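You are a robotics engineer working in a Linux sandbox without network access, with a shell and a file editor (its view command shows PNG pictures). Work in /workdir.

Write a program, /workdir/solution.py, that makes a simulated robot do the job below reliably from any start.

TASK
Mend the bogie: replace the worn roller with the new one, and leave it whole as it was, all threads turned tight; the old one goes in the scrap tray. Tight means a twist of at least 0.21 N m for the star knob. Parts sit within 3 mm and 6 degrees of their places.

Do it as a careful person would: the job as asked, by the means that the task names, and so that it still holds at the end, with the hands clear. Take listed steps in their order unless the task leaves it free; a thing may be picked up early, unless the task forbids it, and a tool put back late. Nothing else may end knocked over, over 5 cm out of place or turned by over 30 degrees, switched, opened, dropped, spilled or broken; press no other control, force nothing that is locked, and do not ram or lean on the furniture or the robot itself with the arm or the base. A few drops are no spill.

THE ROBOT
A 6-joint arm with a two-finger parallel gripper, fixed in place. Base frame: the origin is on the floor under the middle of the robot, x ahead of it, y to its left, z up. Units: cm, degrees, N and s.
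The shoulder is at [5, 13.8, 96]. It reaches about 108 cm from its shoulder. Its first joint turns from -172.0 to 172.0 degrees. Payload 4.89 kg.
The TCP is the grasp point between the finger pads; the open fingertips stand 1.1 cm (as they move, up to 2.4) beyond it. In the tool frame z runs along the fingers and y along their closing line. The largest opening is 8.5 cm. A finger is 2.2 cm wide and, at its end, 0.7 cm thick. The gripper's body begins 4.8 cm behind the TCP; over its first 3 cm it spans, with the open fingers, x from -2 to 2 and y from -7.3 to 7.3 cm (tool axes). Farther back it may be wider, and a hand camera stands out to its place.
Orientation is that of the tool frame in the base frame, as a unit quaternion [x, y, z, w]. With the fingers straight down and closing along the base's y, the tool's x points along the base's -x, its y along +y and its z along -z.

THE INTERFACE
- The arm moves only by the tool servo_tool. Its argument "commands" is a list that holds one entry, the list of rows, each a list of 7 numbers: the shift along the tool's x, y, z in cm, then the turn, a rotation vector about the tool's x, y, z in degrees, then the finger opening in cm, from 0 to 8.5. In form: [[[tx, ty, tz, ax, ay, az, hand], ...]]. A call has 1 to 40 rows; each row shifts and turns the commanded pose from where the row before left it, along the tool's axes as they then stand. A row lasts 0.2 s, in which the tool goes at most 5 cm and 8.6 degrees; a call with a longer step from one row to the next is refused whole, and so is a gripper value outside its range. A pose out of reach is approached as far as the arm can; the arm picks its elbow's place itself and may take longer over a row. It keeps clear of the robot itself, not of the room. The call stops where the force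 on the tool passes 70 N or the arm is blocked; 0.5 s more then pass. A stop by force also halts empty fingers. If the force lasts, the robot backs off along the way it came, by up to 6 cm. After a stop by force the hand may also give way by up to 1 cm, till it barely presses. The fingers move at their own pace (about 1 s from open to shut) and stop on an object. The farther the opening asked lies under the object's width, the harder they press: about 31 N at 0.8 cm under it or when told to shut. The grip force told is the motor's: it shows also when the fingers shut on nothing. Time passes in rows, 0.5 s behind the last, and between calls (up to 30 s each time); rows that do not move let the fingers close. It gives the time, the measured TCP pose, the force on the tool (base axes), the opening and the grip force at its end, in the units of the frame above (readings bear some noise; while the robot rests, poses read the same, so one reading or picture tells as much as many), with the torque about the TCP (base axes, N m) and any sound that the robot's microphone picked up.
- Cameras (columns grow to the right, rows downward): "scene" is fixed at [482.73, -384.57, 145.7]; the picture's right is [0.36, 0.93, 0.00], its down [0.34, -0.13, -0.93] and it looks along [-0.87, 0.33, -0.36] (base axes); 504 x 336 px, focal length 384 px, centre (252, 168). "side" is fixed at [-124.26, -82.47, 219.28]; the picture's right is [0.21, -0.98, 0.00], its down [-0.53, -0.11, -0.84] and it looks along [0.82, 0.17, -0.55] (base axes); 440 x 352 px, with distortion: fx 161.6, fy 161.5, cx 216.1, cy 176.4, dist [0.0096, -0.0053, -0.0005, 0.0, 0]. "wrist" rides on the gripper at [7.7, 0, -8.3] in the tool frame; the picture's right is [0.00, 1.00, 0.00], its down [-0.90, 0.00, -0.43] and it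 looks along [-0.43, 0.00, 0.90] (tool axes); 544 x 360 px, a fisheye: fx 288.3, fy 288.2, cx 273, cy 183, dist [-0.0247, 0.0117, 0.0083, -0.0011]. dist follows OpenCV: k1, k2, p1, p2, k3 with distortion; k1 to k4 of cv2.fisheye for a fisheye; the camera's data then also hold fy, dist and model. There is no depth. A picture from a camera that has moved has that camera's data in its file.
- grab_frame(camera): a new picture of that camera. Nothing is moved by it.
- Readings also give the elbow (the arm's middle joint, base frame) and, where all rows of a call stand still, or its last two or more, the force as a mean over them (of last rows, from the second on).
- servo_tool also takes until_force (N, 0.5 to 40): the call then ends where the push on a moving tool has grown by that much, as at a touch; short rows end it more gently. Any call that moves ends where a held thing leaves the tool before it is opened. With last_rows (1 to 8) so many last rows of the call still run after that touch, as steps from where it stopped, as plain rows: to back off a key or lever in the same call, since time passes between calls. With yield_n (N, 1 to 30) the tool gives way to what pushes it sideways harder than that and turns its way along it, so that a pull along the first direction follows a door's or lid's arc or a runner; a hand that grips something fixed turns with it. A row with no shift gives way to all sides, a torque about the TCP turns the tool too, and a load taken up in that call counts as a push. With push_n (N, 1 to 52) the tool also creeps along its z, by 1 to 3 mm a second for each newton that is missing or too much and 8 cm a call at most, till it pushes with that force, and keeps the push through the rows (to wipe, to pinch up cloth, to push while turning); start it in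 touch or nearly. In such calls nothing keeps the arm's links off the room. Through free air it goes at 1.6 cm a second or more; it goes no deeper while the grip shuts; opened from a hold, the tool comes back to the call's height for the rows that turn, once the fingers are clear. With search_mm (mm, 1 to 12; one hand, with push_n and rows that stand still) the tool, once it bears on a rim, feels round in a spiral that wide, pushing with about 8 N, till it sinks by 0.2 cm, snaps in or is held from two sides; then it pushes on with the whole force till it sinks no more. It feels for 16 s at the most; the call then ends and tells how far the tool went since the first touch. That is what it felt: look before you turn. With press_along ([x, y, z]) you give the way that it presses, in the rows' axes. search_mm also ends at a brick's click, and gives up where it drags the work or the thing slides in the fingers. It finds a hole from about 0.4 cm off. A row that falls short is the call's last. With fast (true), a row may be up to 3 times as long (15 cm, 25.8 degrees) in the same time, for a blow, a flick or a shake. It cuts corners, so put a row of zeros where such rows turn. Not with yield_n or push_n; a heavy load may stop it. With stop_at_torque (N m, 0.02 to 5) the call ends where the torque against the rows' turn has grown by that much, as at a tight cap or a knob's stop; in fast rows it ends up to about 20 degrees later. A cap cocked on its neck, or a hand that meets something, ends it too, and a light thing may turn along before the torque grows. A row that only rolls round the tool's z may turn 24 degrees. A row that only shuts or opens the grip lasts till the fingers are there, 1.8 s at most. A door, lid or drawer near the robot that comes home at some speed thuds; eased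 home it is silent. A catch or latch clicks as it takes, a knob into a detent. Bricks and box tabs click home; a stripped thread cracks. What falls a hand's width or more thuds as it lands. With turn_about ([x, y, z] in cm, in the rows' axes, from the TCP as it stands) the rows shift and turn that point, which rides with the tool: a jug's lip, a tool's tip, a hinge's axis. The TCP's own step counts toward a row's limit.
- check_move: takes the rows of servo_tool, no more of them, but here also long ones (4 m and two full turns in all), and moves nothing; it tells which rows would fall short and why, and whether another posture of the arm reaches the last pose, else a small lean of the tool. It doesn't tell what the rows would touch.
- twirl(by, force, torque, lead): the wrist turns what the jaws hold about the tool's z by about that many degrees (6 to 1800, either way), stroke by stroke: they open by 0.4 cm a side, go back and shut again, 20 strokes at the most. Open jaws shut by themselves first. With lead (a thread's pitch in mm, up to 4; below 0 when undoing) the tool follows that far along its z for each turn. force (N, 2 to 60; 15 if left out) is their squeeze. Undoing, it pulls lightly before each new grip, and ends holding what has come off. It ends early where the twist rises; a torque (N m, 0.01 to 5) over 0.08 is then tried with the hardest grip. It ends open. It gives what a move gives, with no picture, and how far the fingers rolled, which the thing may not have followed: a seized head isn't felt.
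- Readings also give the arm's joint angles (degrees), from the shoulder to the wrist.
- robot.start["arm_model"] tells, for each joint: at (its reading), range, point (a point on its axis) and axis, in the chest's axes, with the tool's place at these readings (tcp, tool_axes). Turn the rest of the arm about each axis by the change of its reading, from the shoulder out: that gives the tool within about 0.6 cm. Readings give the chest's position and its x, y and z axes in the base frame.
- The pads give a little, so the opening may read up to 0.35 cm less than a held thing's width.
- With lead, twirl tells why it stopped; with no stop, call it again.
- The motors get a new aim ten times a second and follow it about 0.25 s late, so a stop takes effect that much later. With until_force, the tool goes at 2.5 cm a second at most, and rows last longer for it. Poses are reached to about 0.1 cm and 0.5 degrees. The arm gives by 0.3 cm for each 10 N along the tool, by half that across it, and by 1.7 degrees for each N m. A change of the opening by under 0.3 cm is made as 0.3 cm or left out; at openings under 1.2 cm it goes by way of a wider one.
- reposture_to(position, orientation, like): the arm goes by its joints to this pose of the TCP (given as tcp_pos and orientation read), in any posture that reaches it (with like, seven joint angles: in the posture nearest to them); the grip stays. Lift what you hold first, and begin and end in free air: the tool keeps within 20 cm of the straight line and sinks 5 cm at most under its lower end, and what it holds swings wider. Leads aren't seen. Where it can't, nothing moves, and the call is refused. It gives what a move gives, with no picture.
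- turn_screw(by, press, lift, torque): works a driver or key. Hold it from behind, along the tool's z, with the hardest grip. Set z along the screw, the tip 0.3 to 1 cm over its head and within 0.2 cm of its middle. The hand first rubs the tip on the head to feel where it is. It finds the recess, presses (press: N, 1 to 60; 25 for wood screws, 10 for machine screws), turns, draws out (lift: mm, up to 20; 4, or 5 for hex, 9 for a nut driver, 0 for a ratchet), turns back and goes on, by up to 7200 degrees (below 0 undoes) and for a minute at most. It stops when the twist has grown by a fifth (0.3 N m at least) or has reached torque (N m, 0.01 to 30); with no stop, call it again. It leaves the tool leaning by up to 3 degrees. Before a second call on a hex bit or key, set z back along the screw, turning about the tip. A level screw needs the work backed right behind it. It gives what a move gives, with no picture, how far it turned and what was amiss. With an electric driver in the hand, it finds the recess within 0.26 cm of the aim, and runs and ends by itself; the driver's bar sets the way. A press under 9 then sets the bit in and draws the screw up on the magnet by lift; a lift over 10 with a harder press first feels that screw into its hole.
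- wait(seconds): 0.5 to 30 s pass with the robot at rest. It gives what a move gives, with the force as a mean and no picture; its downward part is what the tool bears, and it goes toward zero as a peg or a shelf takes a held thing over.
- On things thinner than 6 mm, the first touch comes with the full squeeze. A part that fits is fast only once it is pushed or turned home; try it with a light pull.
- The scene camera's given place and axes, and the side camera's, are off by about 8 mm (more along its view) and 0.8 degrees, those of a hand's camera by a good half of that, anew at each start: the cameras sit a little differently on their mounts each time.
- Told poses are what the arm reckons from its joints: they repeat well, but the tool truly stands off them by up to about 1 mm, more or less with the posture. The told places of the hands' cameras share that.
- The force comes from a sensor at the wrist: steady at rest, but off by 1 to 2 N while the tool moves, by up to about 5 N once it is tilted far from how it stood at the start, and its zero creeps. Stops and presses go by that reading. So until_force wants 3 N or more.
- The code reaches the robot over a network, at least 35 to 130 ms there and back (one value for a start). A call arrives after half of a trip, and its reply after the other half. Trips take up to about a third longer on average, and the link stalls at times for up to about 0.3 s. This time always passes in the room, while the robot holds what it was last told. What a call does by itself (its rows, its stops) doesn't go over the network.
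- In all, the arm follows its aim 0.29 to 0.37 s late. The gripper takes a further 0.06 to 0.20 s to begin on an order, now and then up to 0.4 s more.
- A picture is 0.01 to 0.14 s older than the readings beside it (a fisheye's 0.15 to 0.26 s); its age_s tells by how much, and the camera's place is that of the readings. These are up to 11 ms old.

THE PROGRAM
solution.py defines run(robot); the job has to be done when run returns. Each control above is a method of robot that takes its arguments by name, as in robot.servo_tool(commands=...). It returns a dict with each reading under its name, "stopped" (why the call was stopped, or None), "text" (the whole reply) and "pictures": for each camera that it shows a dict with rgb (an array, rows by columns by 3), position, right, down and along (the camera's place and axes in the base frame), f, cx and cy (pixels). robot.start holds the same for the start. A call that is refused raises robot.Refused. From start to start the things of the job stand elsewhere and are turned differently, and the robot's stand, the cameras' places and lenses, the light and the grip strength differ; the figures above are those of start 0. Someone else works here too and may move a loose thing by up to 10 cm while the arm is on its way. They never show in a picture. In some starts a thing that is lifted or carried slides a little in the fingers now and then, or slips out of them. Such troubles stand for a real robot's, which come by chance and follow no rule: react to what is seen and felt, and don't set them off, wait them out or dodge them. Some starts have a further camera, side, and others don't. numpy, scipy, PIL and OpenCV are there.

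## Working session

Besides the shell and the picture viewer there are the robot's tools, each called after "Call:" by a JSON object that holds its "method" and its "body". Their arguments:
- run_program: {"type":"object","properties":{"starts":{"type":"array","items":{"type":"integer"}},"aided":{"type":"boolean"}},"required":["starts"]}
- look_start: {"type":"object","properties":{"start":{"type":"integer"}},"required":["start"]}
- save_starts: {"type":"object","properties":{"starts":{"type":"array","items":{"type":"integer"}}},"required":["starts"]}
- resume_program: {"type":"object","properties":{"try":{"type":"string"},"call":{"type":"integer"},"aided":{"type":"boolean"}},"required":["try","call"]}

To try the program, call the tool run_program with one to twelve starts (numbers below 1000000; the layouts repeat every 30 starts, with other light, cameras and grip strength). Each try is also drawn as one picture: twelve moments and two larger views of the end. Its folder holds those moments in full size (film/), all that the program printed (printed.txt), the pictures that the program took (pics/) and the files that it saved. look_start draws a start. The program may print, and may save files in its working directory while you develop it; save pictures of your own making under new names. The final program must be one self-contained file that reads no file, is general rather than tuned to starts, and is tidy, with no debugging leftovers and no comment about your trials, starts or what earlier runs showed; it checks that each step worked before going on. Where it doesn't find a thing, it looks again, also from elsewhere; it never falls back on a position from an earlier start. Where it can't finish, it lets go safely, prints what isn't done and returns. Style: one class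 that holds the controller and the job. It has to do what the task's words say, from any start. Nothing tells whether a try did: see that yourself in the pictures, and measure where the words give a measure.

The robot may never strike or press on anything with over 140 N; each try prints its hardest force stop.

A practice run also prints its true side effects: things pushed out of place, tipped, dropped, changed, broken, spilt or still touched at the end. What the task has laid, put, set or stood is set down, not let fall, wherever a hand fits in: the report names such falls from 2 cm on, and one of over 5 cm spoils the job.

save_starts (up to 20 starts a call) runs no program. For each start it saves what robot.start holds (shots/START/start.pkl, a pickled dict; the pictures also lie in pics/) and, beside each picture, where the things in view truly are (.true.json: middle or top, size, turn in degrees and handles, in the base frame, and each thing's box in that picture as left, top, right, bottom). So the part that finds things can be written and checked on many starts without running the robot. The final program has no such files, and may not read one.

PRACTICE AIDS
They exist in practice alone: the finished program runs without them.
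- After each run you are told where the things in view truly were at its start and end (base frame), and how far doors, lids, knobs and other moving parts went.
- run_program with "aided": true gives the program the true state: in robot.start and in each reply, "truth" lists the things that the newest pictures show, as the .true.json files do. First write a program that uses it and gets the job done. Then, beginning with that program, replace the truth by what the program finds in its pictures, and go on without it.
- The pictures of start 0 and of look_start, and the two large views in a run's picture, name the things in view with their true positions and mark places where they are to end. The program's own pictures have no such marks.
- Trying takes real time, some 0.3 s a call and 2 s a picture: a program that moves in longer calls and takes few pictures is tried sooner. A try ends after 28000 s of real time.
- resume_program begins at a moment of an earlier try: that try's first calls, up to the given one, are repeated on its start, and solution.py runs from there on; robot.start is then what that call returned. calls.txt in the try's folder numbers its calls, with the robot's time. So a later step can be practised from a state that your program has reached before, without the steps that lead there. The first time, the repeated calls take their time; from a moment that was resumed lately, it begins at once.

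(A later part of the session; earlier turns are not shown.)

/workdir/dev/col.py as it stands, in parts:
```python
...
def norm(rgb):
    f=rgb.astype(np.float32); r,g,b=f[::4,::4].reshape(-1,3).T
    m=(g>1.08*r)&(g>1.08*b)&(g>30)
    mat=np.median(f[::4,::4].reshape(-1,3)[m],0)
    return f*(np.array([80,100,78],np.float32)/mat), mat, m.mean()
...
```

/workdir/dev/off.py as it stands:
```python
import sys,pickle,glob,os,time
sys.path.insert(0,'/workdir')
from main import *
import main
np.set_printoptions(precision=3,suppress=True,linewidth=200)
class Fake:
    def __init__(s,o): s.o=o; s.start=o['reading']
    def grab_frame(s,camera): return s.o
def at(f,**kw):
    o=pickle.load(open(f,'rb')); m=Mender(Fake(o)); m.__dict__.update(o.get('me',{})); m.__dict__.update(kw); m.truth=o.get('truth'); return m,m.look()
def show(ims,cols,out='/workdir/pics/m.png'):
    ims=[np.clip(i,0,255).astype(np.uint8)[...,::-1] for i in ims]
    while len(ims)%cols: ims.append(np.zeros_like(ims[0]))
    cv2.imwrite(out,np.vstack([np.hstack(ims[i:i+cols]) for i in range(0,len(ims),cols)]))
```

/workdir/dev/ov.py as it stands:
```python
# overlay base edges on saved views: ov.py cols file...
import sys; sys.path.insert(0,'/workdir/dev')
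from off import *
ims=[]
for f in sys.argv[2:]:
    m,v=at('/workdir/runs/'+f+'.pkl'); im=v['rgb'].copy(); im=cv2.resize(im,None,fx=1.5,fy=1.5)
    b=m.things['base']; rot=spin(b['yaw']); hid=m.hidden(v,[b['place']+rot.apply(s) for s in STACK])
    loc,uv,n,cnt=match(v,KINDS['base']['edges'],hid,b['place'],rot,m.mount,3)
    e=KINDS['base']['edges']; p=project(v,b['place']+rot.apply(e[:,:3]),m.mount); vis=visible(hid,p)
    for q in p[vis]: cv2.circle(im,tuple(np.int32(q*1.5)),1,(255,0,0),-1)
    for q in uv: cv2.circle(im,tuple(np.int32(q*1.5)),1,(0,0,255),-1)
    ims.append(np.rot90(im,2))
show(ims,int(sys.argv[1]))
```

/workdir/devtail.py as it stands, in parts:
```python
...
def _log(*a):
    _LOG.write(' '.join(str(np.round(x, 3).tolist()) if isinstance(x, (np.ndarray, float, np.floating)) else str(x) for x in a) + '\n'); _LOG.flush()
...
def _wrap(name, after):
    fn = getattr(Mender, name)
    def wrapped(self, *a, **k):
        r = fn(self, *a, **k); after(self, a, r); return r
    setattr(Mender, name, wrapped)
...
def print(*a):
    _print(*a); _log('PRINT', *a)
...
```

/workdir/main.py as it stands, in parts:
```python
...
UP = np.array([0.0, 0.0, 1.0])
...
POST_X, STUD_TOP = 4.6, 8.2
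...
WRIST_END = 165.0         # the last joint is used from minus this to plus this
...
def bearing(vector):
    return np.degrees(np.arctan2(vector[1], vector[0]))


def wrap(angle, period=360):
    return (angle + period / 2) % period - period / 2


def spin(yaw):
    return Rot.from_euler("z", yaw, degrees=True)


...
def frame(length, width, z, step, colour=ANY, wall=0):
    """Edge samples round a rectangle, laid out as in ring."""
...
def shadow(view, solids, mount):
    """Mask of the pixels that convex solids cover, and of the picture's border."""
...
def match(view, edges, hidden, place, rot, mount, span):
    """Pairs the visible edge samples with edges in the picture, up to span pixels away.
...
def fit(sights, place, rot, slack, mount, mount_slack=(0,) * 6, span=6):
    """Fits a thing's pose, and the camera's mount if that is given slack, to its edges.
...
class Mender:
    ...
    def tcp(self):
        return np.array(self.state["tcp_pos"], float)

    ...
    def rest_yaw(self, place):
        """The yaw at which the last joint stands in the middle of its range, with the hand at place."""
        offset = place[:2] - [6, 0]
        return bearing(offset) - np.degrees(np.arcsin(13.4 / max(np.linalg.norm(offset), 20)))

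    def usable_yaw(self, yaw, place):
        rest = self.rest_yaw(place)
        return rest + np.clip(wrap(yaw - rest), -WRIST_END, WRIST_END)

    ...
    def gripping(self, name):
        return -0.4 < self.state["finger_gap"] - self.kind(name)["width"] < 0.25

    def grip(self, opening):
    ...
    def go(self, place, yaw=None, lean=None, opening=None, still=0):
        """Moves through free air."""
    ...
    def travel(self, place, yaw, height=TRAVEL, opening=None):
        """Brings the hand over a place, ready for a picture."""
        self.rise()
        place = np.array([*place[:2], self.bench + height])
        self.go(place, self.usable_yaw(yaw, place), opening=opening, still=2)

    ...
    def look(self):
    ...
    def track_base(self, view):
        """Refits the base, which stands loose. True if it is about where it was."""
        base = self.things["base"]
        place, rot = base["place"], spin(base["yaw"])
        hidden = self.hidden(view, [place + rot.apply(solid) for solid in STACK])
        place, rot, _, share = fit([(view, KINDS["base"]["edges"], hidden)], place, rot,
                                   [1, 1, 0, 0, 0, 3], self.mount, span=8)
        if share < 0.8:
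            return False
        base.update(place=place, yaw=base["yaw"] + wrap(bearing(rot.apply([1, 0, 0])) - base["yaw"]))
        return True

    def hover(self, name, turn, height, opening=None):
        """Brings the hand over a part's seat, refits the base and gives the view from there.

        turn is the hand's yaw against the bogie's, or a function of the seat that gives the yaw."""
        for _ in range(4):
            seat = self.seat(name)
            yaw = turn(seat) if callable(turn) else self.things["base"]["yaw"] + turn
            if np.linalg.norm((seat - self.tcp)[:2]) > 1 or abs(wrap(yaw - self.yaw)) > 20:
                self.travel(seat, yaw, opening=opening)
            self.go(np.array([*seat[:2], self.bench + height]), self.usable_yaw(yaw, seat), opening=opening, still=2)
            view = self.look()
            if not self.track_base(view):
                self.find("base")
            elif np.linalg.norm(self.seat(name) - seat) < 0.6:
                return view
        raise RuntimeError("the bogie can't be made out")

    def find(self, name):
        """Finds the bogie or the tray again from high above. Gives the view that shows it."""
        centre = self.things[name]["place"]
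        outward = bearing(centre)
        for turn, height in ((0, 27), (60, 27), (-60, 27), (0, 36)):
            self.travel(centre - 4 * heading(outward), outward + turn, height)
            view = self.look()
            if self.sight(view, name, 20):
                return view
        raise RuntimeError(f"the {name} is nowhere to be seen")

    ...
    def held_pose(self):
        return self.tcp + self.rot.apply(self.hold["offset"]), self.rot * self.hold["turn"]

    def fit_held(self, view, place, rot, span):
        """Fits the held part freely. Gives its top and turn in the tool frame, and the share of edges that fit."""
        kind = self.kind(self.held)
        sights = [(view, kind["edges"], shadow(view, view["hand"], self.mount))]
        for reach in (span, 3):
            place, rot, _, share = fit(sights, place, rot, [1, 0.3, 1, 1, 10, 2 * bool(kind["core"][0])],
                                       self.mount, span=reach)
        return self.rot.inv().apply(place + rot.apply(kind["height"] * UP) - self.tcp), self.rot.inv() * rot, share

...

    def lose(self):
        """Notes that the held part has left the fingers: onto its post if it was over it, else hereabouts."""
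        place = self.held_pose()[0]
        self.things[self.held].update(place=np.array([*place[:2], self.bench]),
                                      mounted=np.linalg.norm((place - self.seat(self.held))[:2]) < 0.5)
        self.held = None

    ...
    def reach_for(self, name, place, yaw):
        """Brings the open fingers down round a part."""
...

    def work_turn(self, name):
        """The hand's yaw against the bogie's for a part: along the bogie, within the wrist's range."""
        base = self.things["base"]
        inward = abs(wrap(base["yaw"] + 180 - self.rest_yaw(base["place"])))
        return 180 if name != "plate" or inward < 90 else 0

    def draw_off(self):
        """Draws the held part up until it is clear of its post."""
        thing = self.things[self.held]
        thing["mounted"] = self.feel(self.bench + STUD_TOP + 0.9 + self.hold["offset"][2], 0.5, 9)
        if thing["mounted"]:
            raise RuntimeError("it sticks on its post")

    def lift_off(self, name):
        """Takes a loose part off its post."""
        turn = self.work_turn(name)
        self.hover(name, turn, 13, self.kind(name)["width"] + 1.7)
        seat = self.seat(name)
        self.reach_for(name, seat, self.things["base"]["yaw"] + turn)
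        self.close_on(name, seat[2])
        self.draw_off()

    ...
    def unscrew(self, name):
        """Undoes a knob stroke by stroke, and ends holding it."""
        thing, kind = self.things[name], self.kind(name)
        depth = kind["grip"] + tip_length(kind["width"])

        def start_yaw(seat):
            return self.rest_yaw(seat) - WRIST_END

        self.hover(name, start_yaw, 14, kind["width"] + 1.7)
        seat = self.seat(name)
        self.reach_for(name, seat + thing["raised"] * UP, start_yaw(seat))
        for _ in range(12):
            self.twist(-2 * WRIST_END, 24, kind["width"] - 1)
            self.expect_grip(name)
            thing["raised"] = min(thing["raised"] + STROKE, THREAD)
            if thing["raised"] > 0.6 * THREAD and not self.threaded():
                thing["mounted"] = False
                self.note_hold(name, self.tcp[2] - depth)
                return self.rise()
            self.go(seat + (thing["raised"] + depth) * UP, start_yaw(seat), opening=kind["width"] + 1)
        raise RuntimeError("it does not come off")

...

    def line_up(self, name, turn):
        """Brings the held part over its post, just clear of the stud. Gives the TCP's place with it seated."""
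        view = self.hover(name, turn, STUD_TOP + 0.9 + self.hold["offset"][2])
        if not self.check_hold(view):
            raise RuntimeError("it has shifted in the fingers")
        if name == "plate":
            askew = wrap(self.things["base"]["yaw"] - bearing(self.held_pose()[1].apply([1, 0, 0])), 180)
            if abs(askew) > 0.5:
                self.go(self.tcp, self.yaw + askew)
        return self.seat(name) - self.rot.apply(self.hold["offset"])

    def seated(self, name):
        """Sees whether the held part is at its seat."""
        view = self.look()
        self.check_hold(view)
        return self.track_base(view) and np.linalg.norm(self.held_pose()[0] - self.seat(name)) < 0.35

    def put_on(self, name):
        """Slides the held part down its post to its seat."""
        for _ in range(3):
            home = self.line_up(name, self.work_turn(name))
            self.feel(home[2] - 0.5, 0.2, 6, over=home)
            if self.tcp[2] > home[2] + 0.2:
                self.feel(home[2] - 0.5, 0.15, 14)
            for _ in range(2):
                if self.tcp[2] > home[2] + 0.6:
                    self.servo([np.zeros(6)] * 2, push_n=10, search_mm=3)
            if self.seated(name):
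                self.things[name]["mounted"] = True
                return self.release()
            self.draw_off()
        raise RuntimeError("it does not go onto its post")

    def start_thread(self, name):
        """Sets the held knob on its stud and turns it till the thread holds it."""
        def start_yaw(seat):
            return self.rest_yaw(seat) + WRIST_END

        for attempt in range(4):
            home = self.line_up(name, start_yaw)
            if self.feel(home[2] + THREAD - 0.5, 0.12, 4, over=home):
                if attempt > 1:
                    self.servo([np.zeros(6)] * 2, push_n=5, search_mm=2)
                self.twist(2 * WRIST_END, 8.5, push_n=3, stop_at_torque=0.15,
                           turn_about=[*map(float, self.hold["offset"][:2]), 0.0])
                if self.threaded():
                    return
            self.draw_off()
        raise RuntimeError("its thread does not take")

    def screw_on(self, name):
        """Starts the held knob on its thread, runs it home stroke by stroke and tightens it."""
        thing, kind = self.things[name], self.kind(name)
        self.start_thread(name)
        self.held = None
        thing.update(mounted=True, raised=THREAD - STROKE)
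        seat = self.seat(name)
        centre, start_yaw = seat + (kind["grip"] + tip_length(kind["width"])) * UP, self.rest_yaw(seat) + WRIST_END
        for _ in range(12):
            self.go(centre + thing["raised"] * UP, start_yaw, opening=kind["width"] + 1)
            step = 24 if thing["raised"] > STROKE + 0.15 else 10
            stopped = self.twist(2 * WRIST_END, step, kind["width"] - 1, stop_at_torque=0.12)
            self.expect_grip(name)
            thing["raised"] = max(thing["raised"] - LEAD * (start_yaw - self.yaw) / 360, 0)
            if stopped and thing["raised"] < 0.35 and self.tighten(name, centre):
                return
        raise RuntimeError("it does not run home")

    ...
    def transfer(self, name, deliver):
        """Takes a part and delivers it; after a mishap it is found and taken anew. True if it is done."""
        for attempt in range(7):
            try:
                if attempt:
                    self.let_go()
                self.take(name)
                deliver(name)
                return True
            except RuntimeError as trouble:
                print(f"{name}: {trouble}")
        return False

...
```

View /workdir/pics/m.png

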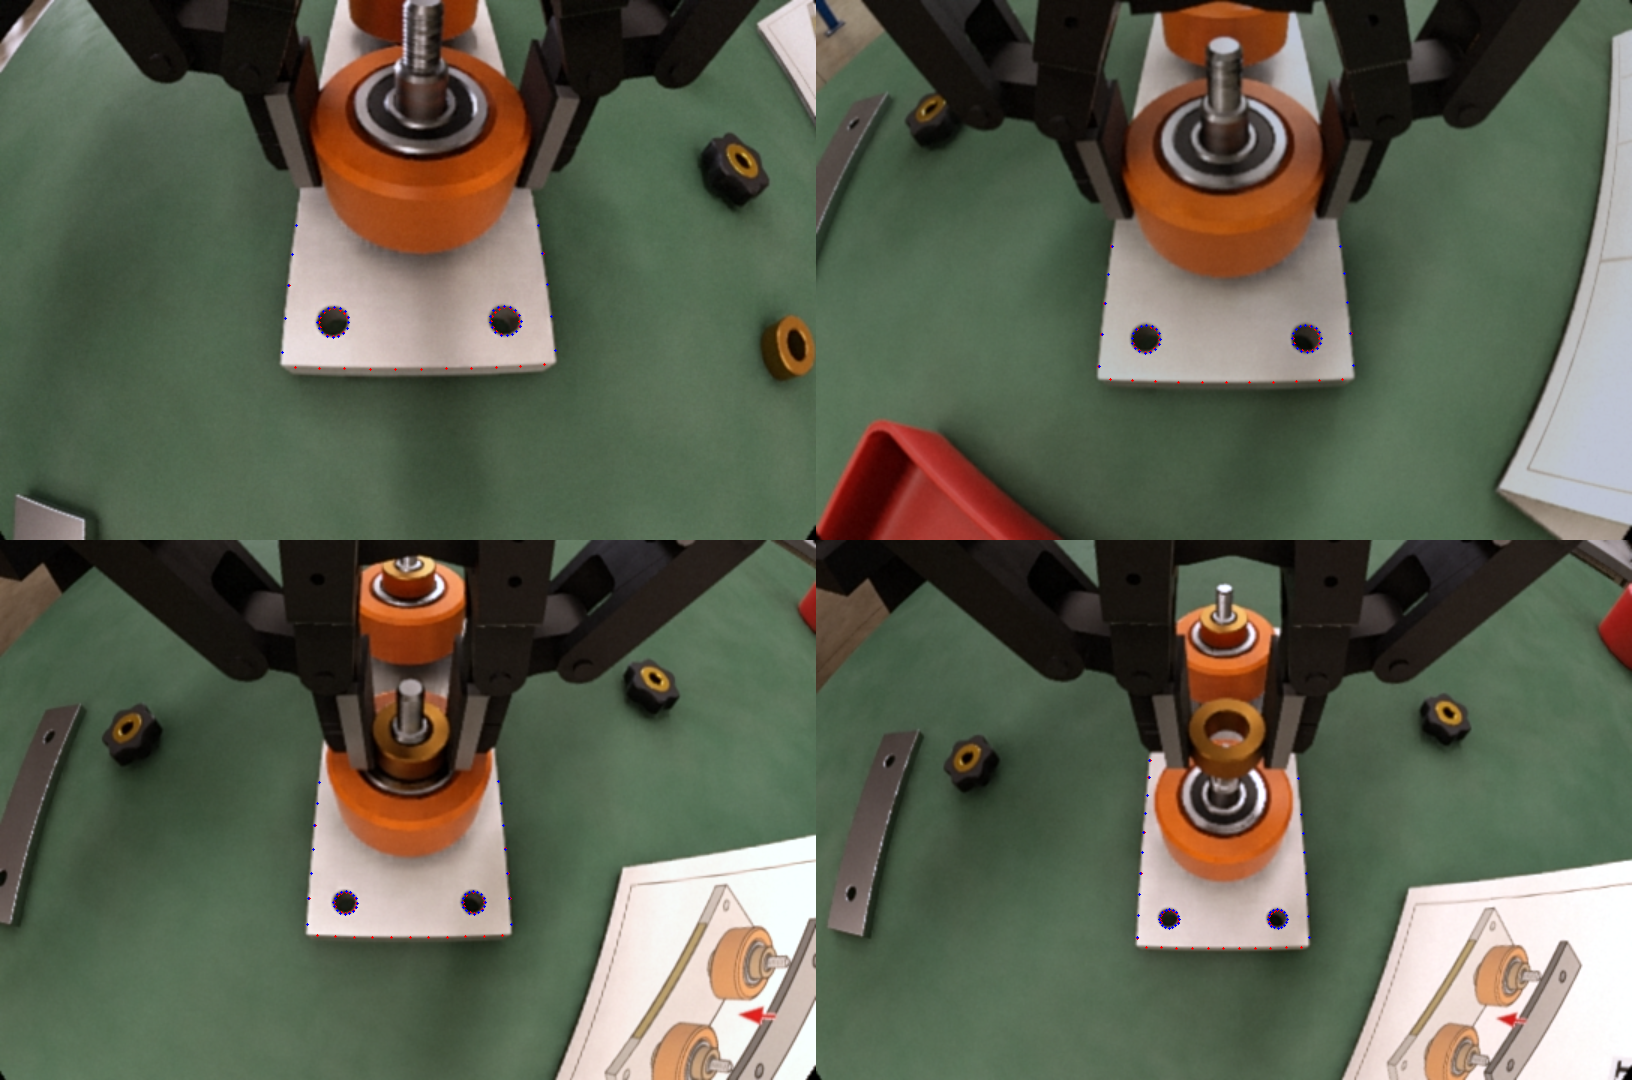

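```bash
cd /workdir && python3 - <<'EOF'
s=open('main.py').read()
def swap(start, end, new):
    global s
    a=s.index(start); b=s.index(end,a)
    s=s[:a]+new+s[b:]
def rep(old,new):
    global s
    assert s.count(old)==1,(old,s.count(old))
    s=s.replace(old,new)
swap('    def fit_held(self','    def lose(self','''    def fit_held(self, view, offset, turn):
        """Fits the held part, starting from a pose in the tool frame.

        Gives its top and its turn in that frame, and the share of its edges that fit."""
        kind = self.kind(self.held)
        sights = [(view, kind["edges"], shadow(view, view["hand"], self.mount))]
        place, rot = self.tcp + self.rot.apply(offset), self.rot * turn
        for _ in range(2):
            place, rot, _, share = fit(sights, place, rot, [1, 0.3, 1, 1, 10, 2 * bool(kind["core"][0])],
                                       self.mount, span=3)
        return self.rot.inv().apply(place + rot.apply(kind["height"] * UP) - self.tcp), self.rot.inv() * rot, share

    def note_hold(self, name, bottom):
        """Measures how a part lies in the fingers while it still rests level at a known height."""
        kind = self.kind(name)
        view = self.look()
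        place, rot = np.array([*self.tcp[:2], bottom]), spin(self.yaw)
        place, rot, _, _ = fit([(view, kind["edges"], shadow(view, view["hand"], self.mount))], place, rot,
                               [0.5, 0.3, 0, 0, 0, 2 * bool(kind["core"][0])], self.mount, span=8)
        self.held = name
        offset, turn = self.rot.inv().apply(place - self.tcp), self.rot.inv() * rot
        seen_top, seen_turn, _ = self.fit_held(view, offset, turn)
        self.hold = dict(offset=offset, turn=turn, taken_offset=offset, taken_turn=turn,
                         seen_top=seen_top, seen_turn=seen_turn)

    def check_hold(self, view):
        """Follows a part that has slid in the fingers. True if it still lies well enough to be fitted."""
        hold, kind = self.hold, self.kind(self.held)
        fits = [self.fit_held(view, hold["taken_offset"] + [0, 0, slide], hold["taken_turn"])
                for slide in (0, 0.3, -0.3, 0.6)]
        top, turn, share = max(fits, key=lambda found: found[2] - 0.2 * np.linalg.norm(found[0] - hold["seen_top"]))
        if share < 0.4:
            return False
        slide, tilt = top - hold["seen_top"], (turn * hold["seen_turn"].inv()).as_rotvec(degrees=True)
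        ray = top - self.rot.inv().apply(view["position"] - self.tcp)
        ray /= np.linalg.norm(ray)
        if abs(np.cross(ray, slide)[1]) < 0.05 and abs(ray @ slide) < 0.4:
            slide -= ray * (ray @ slide)    # depth is the least certain, and a true slide shows across it
        hold.update(offset=hold["taken_offset"] + slide, turn=spin(tilt[2]) * hold["taken_turn"])
        return np.linalg.norm(tilt[:2]) < kind["tilt"] and slide[2] < 0.6 * (kind["height"] - kind["grip"])

''')
rep('''        view = self.look()
        self.check_hold(view)
        return self.track_base(view) and''','''        return self.track_base(self.look()) and''')
rep('if share < 0.8:','if share < 0.6:')
rep('''        return -0.4 < self.state["finger_gap"] - self.kind(name)["width"] < 0.25
''','''        return self.state["gripper_force"] > 5 and -0.4 < self.state["finger_gap"] - self.kind(name)["width"] < 0.25
''')
rep('for attempt in range(7):','for attempt in range(10):')
open('main.py','w').write(s)
d=open('devtail.py').read()
import re
d=re.sub(r"_wrap\('fit_held'.*\n","""_wrap('fit_held', lambda s, a, r: _sys._getframe(2).f_code.co_name != 'note_hold' and _log('      held: slide', r[0] - s.hold['seen_top'], 'tilt', np.round((r[1] * s.hold['seen_turn'].inv()).as_rotvec(degrees=True), 1), 'share %.2f' % r[2]))\n""",d)
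open('devtail.py','w').write(d)
EOF
cat > dev/t11.py <<'EOF'
# check_hold candidates on all line_up views; track_base false positives
import sys,re; sys.path.insert(0,'/workdir/dev')
from off import *
for d in sys.argv[1:]:
    for line in open(f'/workdir/runs/{d}/log.txt'):
        mm=re.match(r'\d+ PIC (v\d+) look<hover<line_up',line)
        if not mm: continue
        m,v=at(f'/workdir/runs/{d}/{mm[1]}.pkl'); h=m.hold; t=time.time()
        fits=[m.fit_held(v,h['taken_offset']+[0,0,s],h['taken_turn']) for s in (0,.3,-.3,.6)]
        ok=m.check_hold(v)
        b=m.things['base']; p0=b['place'].copy(); fp=[]
        for sh in ([1,0,0],[0,1.5,0],[3,0,0],[-2,2,0],[0,4.8,0],[-6,0,0]):
            b['place']=p0+spin(b['yaw']).apply(sh); y=b['yaw']
            if m.track_base(v): fp.append((sh,np.round(b['place']-p0,1)[:2].tolist()))
            b['yaw']=y
        print(d,mm[1],m.held[:6],ok,np.round(h['offset']-h['taken_offset'],2),' | '.join('%.2f %.2f:%.2f'%(*(f[0]-h['seen_top'])[[0,2]],f[2]) for f in fits),fp)
EOF
python3 dev/t11.py 014_start61 014_start62 014_start65 014_start66
```

```text
014_start61 v030 new ro True [0.   0.04 0.  ] 0.05 -0.05:0.81 | 0.05 -0.05:0.81 | 0.05 -0.05:0.81 | -0.44 1.29:0.17 [([1, 0, 0], [-0.0, 0.0])]
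014_start61 v034 spacer True [ 0.03 -0.01  0.27] 0.03 0.27:0.91 | 0.03 0.27:0.91 | 0.13 -0.57:0.28 | 0.03 0.27:0.91 []
014_start61 v038 plate True [ 0.01 -0.01  0.1 ] 0.02 0.08:0.62 | 0.01 0.10:0.67 | 0.01 0.09:0.64 | 0.01 0.09:0.67 [([3, 0, 0], [3.0, 0.1]), ([-6, 0, 0], [-6.0, -0.1])]
014_start61 v042 second True [0.04 0.06 0.18] 0.04 0.18:1.00 | 0.04 0.18:1.00 | 0.04 0.18:1.00 | 0.04 0.18:1.00 [([1, 0, 0], [0.0, -0.0])]
014_start61 v045 first  True [-0.    0.02 -0.  ] 0.04 -0.06:1.00 | 0.04 -0.06:1.00 | 0.04 -0.06:1.00 | 0.04 -0.06:1.00 [([1, 0, 0], [-0.0, -0.0])]
014_start62 v027 new ro True [-0.02  0.07 -0.02] -0.03 -0.01:0.82 | -0.03 -0.01:0.82 | -0.03 -0.01:0.82 | -0.57 1.50:0.18 [([1, 0, 0], [-0.0, -0.0])]
014_start62 v031 spacer True [0.   0.02 0.  ] -0.04 0.06:0.90 | -0.04 0.06:0.90 | -0.04 0.05:0.90 | 0.01 1.03:0.40 [([1, 0, 0], [-0.0, 0.0])]
014_start62 v035 plate True [-0.03  0.01 -0.05] -0.03 -0.05:0.73 | -0.03 -0.05:0.73 | -0.03 -0.05:0.72 | -0.03 -0.05:0.74 [([3, 0, 0], [2.5, 1.6]), ([-6, 0, 0], [-5.1, -3.2])]
014_start62 v039 second True [0.   0.04 0.  ] 0.04 -0.04:1.00 | 0.04 -0.04:1.00 | 0.04 -0.04:1.00 | 0.04 -0.04:1.00 [([1, 0, 0], [-0.1, -0.0])]
014_start62 v042 first  True [0.02 0.06 0.02] 0.04 -0.01:1.00 | 0.04 -0.01:1.00 | 0.04 -0.01:1.00 | 0.04 -0.01:1.00 [([1, 0, 0], [0.9, 0.5]), ([3, 0, 0], [2.6, 1.6])]
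014_start65 v027 new ro True [ 0.19 -0.01 -0.03] 0.20 -0.03:0.80 | 0.20 -0.03:0.80 | 0.19 -0.03:0.80 | 0.20 -0.03:0.80 [([1, 0, 0], [0.0, -0.0])]
014_start65 v029 new ro True [ 0.15 -0.01  0.01] 0.15 0.01:0.82 | 0.15 0.01:0.82 | 0.15 0.01:0.82 | 0.15 0.01:0.82 [([1, 0, 0], [-0.0, 0.0])]
014_start65 v031 new ro True [ 0.14 -0.01 -0.04] 0.15 -0.04:0.78 | 0.14 -0.04:0.78 | 0.15 -0.04:0.77 | 0.44 0.21:0.20 [([1, 0, 0], [-0.1, 0.0])]
014_start65 v036 new ro True [0.03 0.02 0.03] 0.07 -0.01:0.84 | 0.07 -0.01:0.86 | 0.07 -0.01:0.85 | 0.19 0.42:0.21 [([1, 0, 0], [0.0, 0.0])]
014_start65 v038 new ro True [0.01 0.04 0.01] 0.03 -0.01:0.80 | 0.03 -0.01:0.80 | 0.03 -0.01:0.80 | -0.08 0.78:0.18 [([1, 0, 0], [0.0, -0.0])]
014_start65 v040 new ro True [0.   0.02 0.  ] 0.02 -0.02:0.87 | 0.02 -0.02:0.87 | 0.02 -0.02:0.87 | 0.44 0.12:0.17 [([1, 0, 0], [-0.0, 0.0])]
014_start65 v051 new ro True [0.02 0.03 0.02] 0.05 -0.01:0.83 | 0.05 -0.01:0.83 | 0.05 -0.01:0.83 | 0.24 0.32:0.22 [([1, 0, 0], [0.0, -0.0])]
014_start65 v053 new ro True [0.02 0.02 0.02] 0.04 -0.00:0.81 | 0.04 -0.00:0.80 | 0.04 -0.00:0.81 | 0.27 0.31:0.21 [([1, 0, 0], [0.0, 0.0])]
014_start65 v055 new ro True [-0.01  0.04 -0.01] 0.04 -0.06:0.83 | 0.04 -0.06:0.83 | 0.04 -0.06:0.83 | 0.01 0.58:0.21 [([1, 0, 0], [-0.0, -0.0])]
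014_start65 v060 new ro True [-0.01 -0.   -0.01] -0.02 -0.00:0.80 | -0.02 0.00:0.80 | -0.02 -0.00:0.80 | 0.34 0.17:0.22 [([1, 0, 0], [-0.0, -0.0])]
014_start65 v062 new ro True [-0.    0.02 -0.  ] -0.01 0.01:0.81 | -0.01 0.01:0.81 | -0.01 0.01:0.81 | 0.24 0.42:0.19 [([1, 0, 0], [0.0, 0.0])]
014_start65 v064 new ro True [-0.01  0.01 -0.01] -0.02 0.01:0.82 | -0.02 0.01:0.82 | -0.02 0.01:0.82 | 0.27 0.24:0.20 [([1, 0, 0], [-0.0, -0.0])]
014_start66 v029 new ro True [-0.07 -0.01 -0.03] -0.07 -0.03:0.80 | -0.07 -0.03:0.80 | -0.07 -0.03:0.80 | -0.05 0.78:0.21 [([1, 0, 0], [0.0, -0.0])]
014_start66 v033 spacer True [-0.02 -0.03 -0.01] -0.03 -0.00:0.92 | -0.02 -0.01:0.91 | -0.03 -0.00:0.92 | 0.23 0.67:0.50 [([1, 0, 0], [-0.0, -0.0])]
014_start66 v035 spacer True [ 0.02 -0.03  0.01] -0.01 0.04:0.87 | -0.01 0.05:0.87 | -0.01 0.04:0.87 | -0.12 1.27:0.41 [([1, 0, 0], [-0.0, -0.0])]
014_start66 v039 plate True [ 0.   -0.01  0.  ] -0.01 0.02:0.85 | -0.01 0.02:0.85 | 0.01 -0.04:0.69 | -0.01 0.02:0.85 [([3, 0, 0], [2.7, 1.3]), ([-6, 0, 0], [-5.4, -2.6])]
014_start66 v043 second True [-0.06 -0.08 -0.04] -0.06 -0.04:1.00 | -0.06 -0.04:1.00 | -0.06 -0.04:1.00 | 0.18 0.36:0.00 []
014_start66 v046 first  True [-0.02 -0.01 -0.08] -0.02 -0.08:1.00 | -0.02 -0.09:1.00 | -0.02 -0.08:1.00 | 0.17 0.36:0.00 [([1, 0, 0], [1.5, 0.7])]
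```

```bash
cd /workdir && python3 dev/ov.py 2 014_start61/v038 014_start66/v039 014_start62/v042 014_start66/v046
```

```text
(no output)
```

View /workdir/pics/m.png

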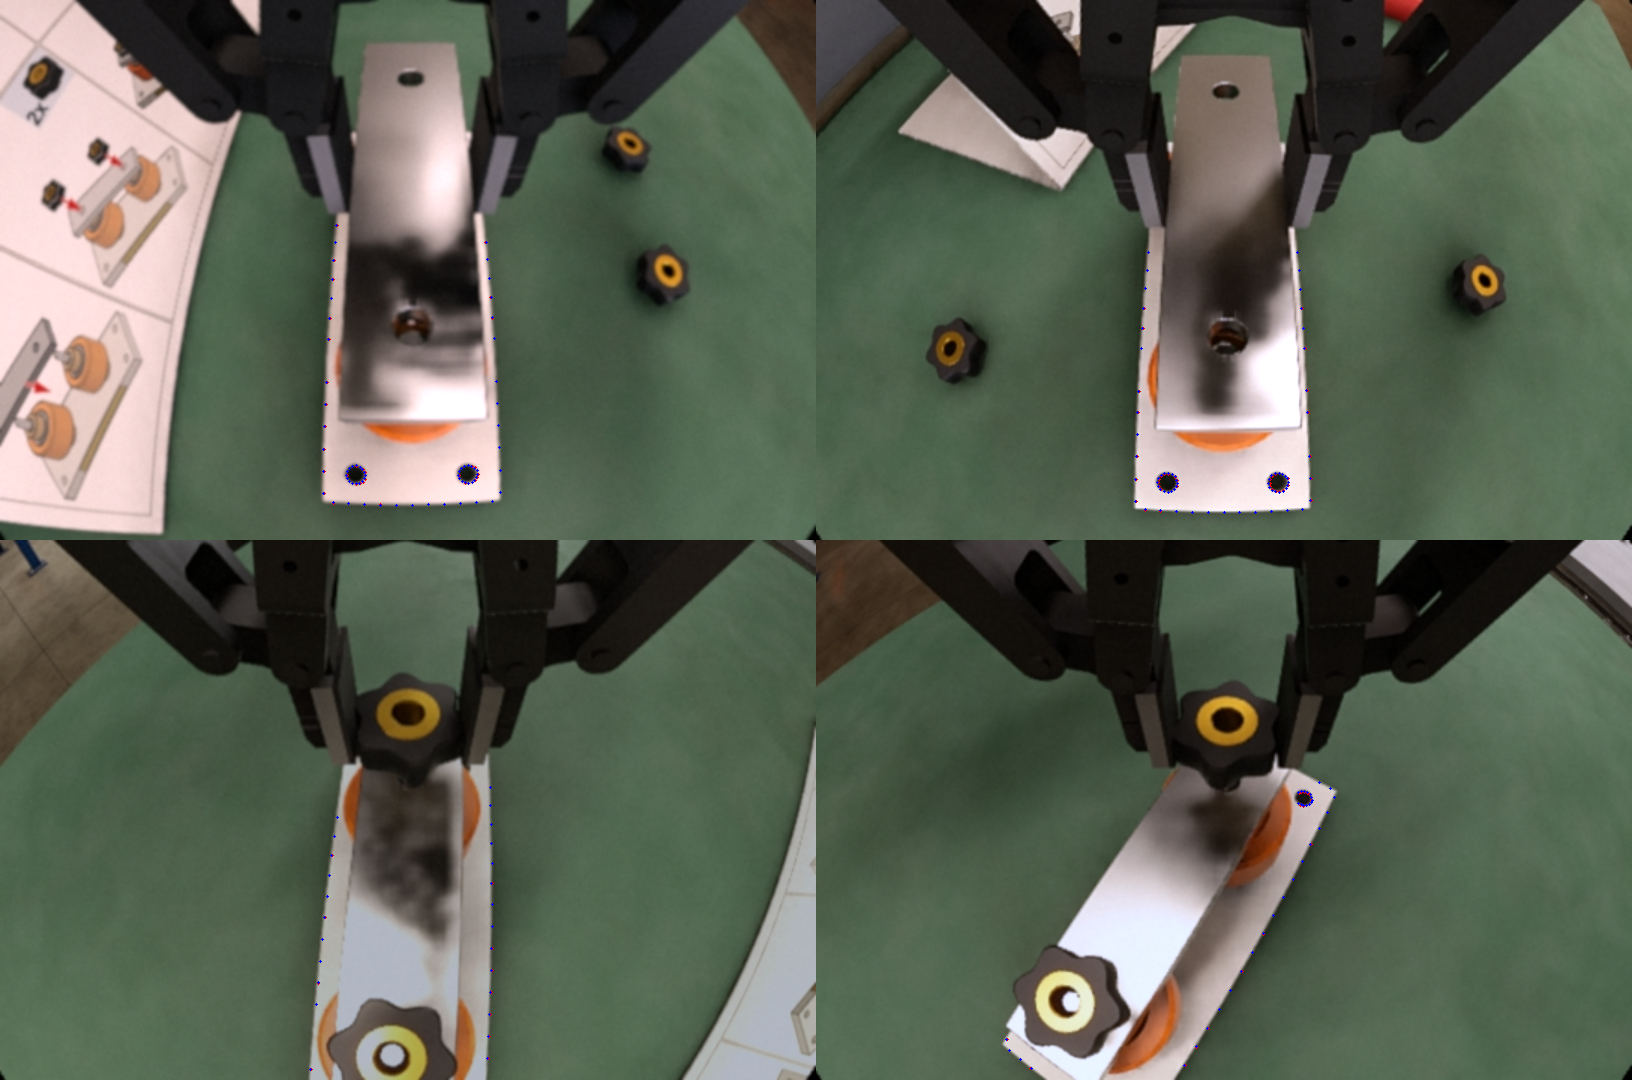

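```bash
cd /workdir && python3 - <<'EOF'
s=open('main.py').read()
def swap(start, end, new):
    global s
    a=s.index(start); b=s.index(end,a)
    s=s[:a]+new+s[b:]
def rep(old,new):
    global s
    assert s.count(old)==1,(old,s.count(old))
    s=s.replace(old,new)
swap('    def hover(self','    def find(self','''    def work_yaw(self, name):
        """The hand's yaw over a part's seat: along the bogie, with the camera over one of its ends."""
        base, seat = self.things["base"], self.seat(name)
        end = self.things[name]["post"] or (1 if abs(wrap(base["yaw"] - self.rest_yaw(seat))) > 90 else -1)
        return self.usable_yaw(base["yaw"] + 180 * (end > 0), seat)

    def hover(self, name, height, opening=None):
        """Brings the hand over a part's seat, refits the base and gives the view from there."""
        for _ in range(4):
            seat, yaw = self.seat(name), self.work_yaw(name)
            if np.linalg.norm((seat - self.tcp)[:2]) > 1 or abs(yaw - self.yaw) > 20:
                self.travel(seat, yaw, opening=opening)
            self.go(np.array([*seat[:2], self.bench + height]), yaw, opening=opening, still=2)
            view = self.look()
            if not self.track_base(view):
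                self.find("base")
            elif np.linalg.norm(self.seat(name) - seat) < 0.6:
                return view
        raise RuntimeError("the bogie can't be made out")

''')
swap('    def work_turn(self','    def draw_off(self','')
rep('''        turn = self.work_turn(name)
        self.hover(name, turn, 13, self.kind(name)["width"] + 1.7)
        seat = self.seat(name)
        self.reach_for(name, seat, self.things["base"]["yaw"] + turn)
''','''        self.hover(name, 13, self.kind(name)["width"] + 1.7)
        seat = self.seat(name)
        self.reach_for(name, seat, self.work_yaw(name))
''')
rep('''
        def start_yaw(seat):
            return self.rest_yaw(seat) - WRIST_END

        self.hover(name, start_yaw, 14, kind["width"] + 1.7)
        seat = self.seat(name)
        self.reach_for(name, seat + thing["raised"] * UP, start_yaw(seat))
''','''        self.hover(name, 14, kind["width"] + 1.7)
        seat = self.seat(name)
        start_yaw = self.rest_yaw(seat) - WRIST_END
        self.reach_for(name, seat + thing["raised"] * UP, start_yaw)
''')
rep('''* UP, start_yaw(seat), opening=kind["width"] + 1)''','''* UP, start_yaw, opening=kind["width"] + 1)''')
swap('    def line_up(self','    def seated(self','''    def line_up(self, name):
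        """Brings the held part over its post, just clear of the stud. Gives the TCP's place with it seated."""
        if not self.check_hold(self.hover(name, STUD_TOP + 0.9 + self.hold["offset"][2])):
            raise RuntimeError("it has shifted in the fingers")
        yaw = self.yaw
        if self.things[name]["kind"] == "knob":
            yaw = self.rest_yaw(self.tcp) + WRIST_END
        elif self.things[name]["kind"] == "plate":
            yaw += wrap(self.things["base"]["yaw"] - bearing(self.held_pose()[1].apply([1, 0, 0])), 180)
        if abs(yaw - self.yaw) > 0.5:
            self.go(self.tcp, yaw)
        return self.seat(name) - self.rot.apply(self.hold["offset"])

''')
rep('self.line_up(name, self.work_turn(name))','self.line_up(name)')
rep('''        def start_yaw(seat):
            return self.rest_yaw(seat) + WRIST_END

        for attempt in range(4):
            home = self.line_up(name, start_yaw)
''','''        for attempt in range(4):
            home = self.line_up(name)
''')
open('main.py','w').write(s)
EOF
grep -n "work_turn" main.py; cat main.py devtail.py > solution.py; python3 -c "import solution"; rm -f log.txt
```

```text
(no output)
```

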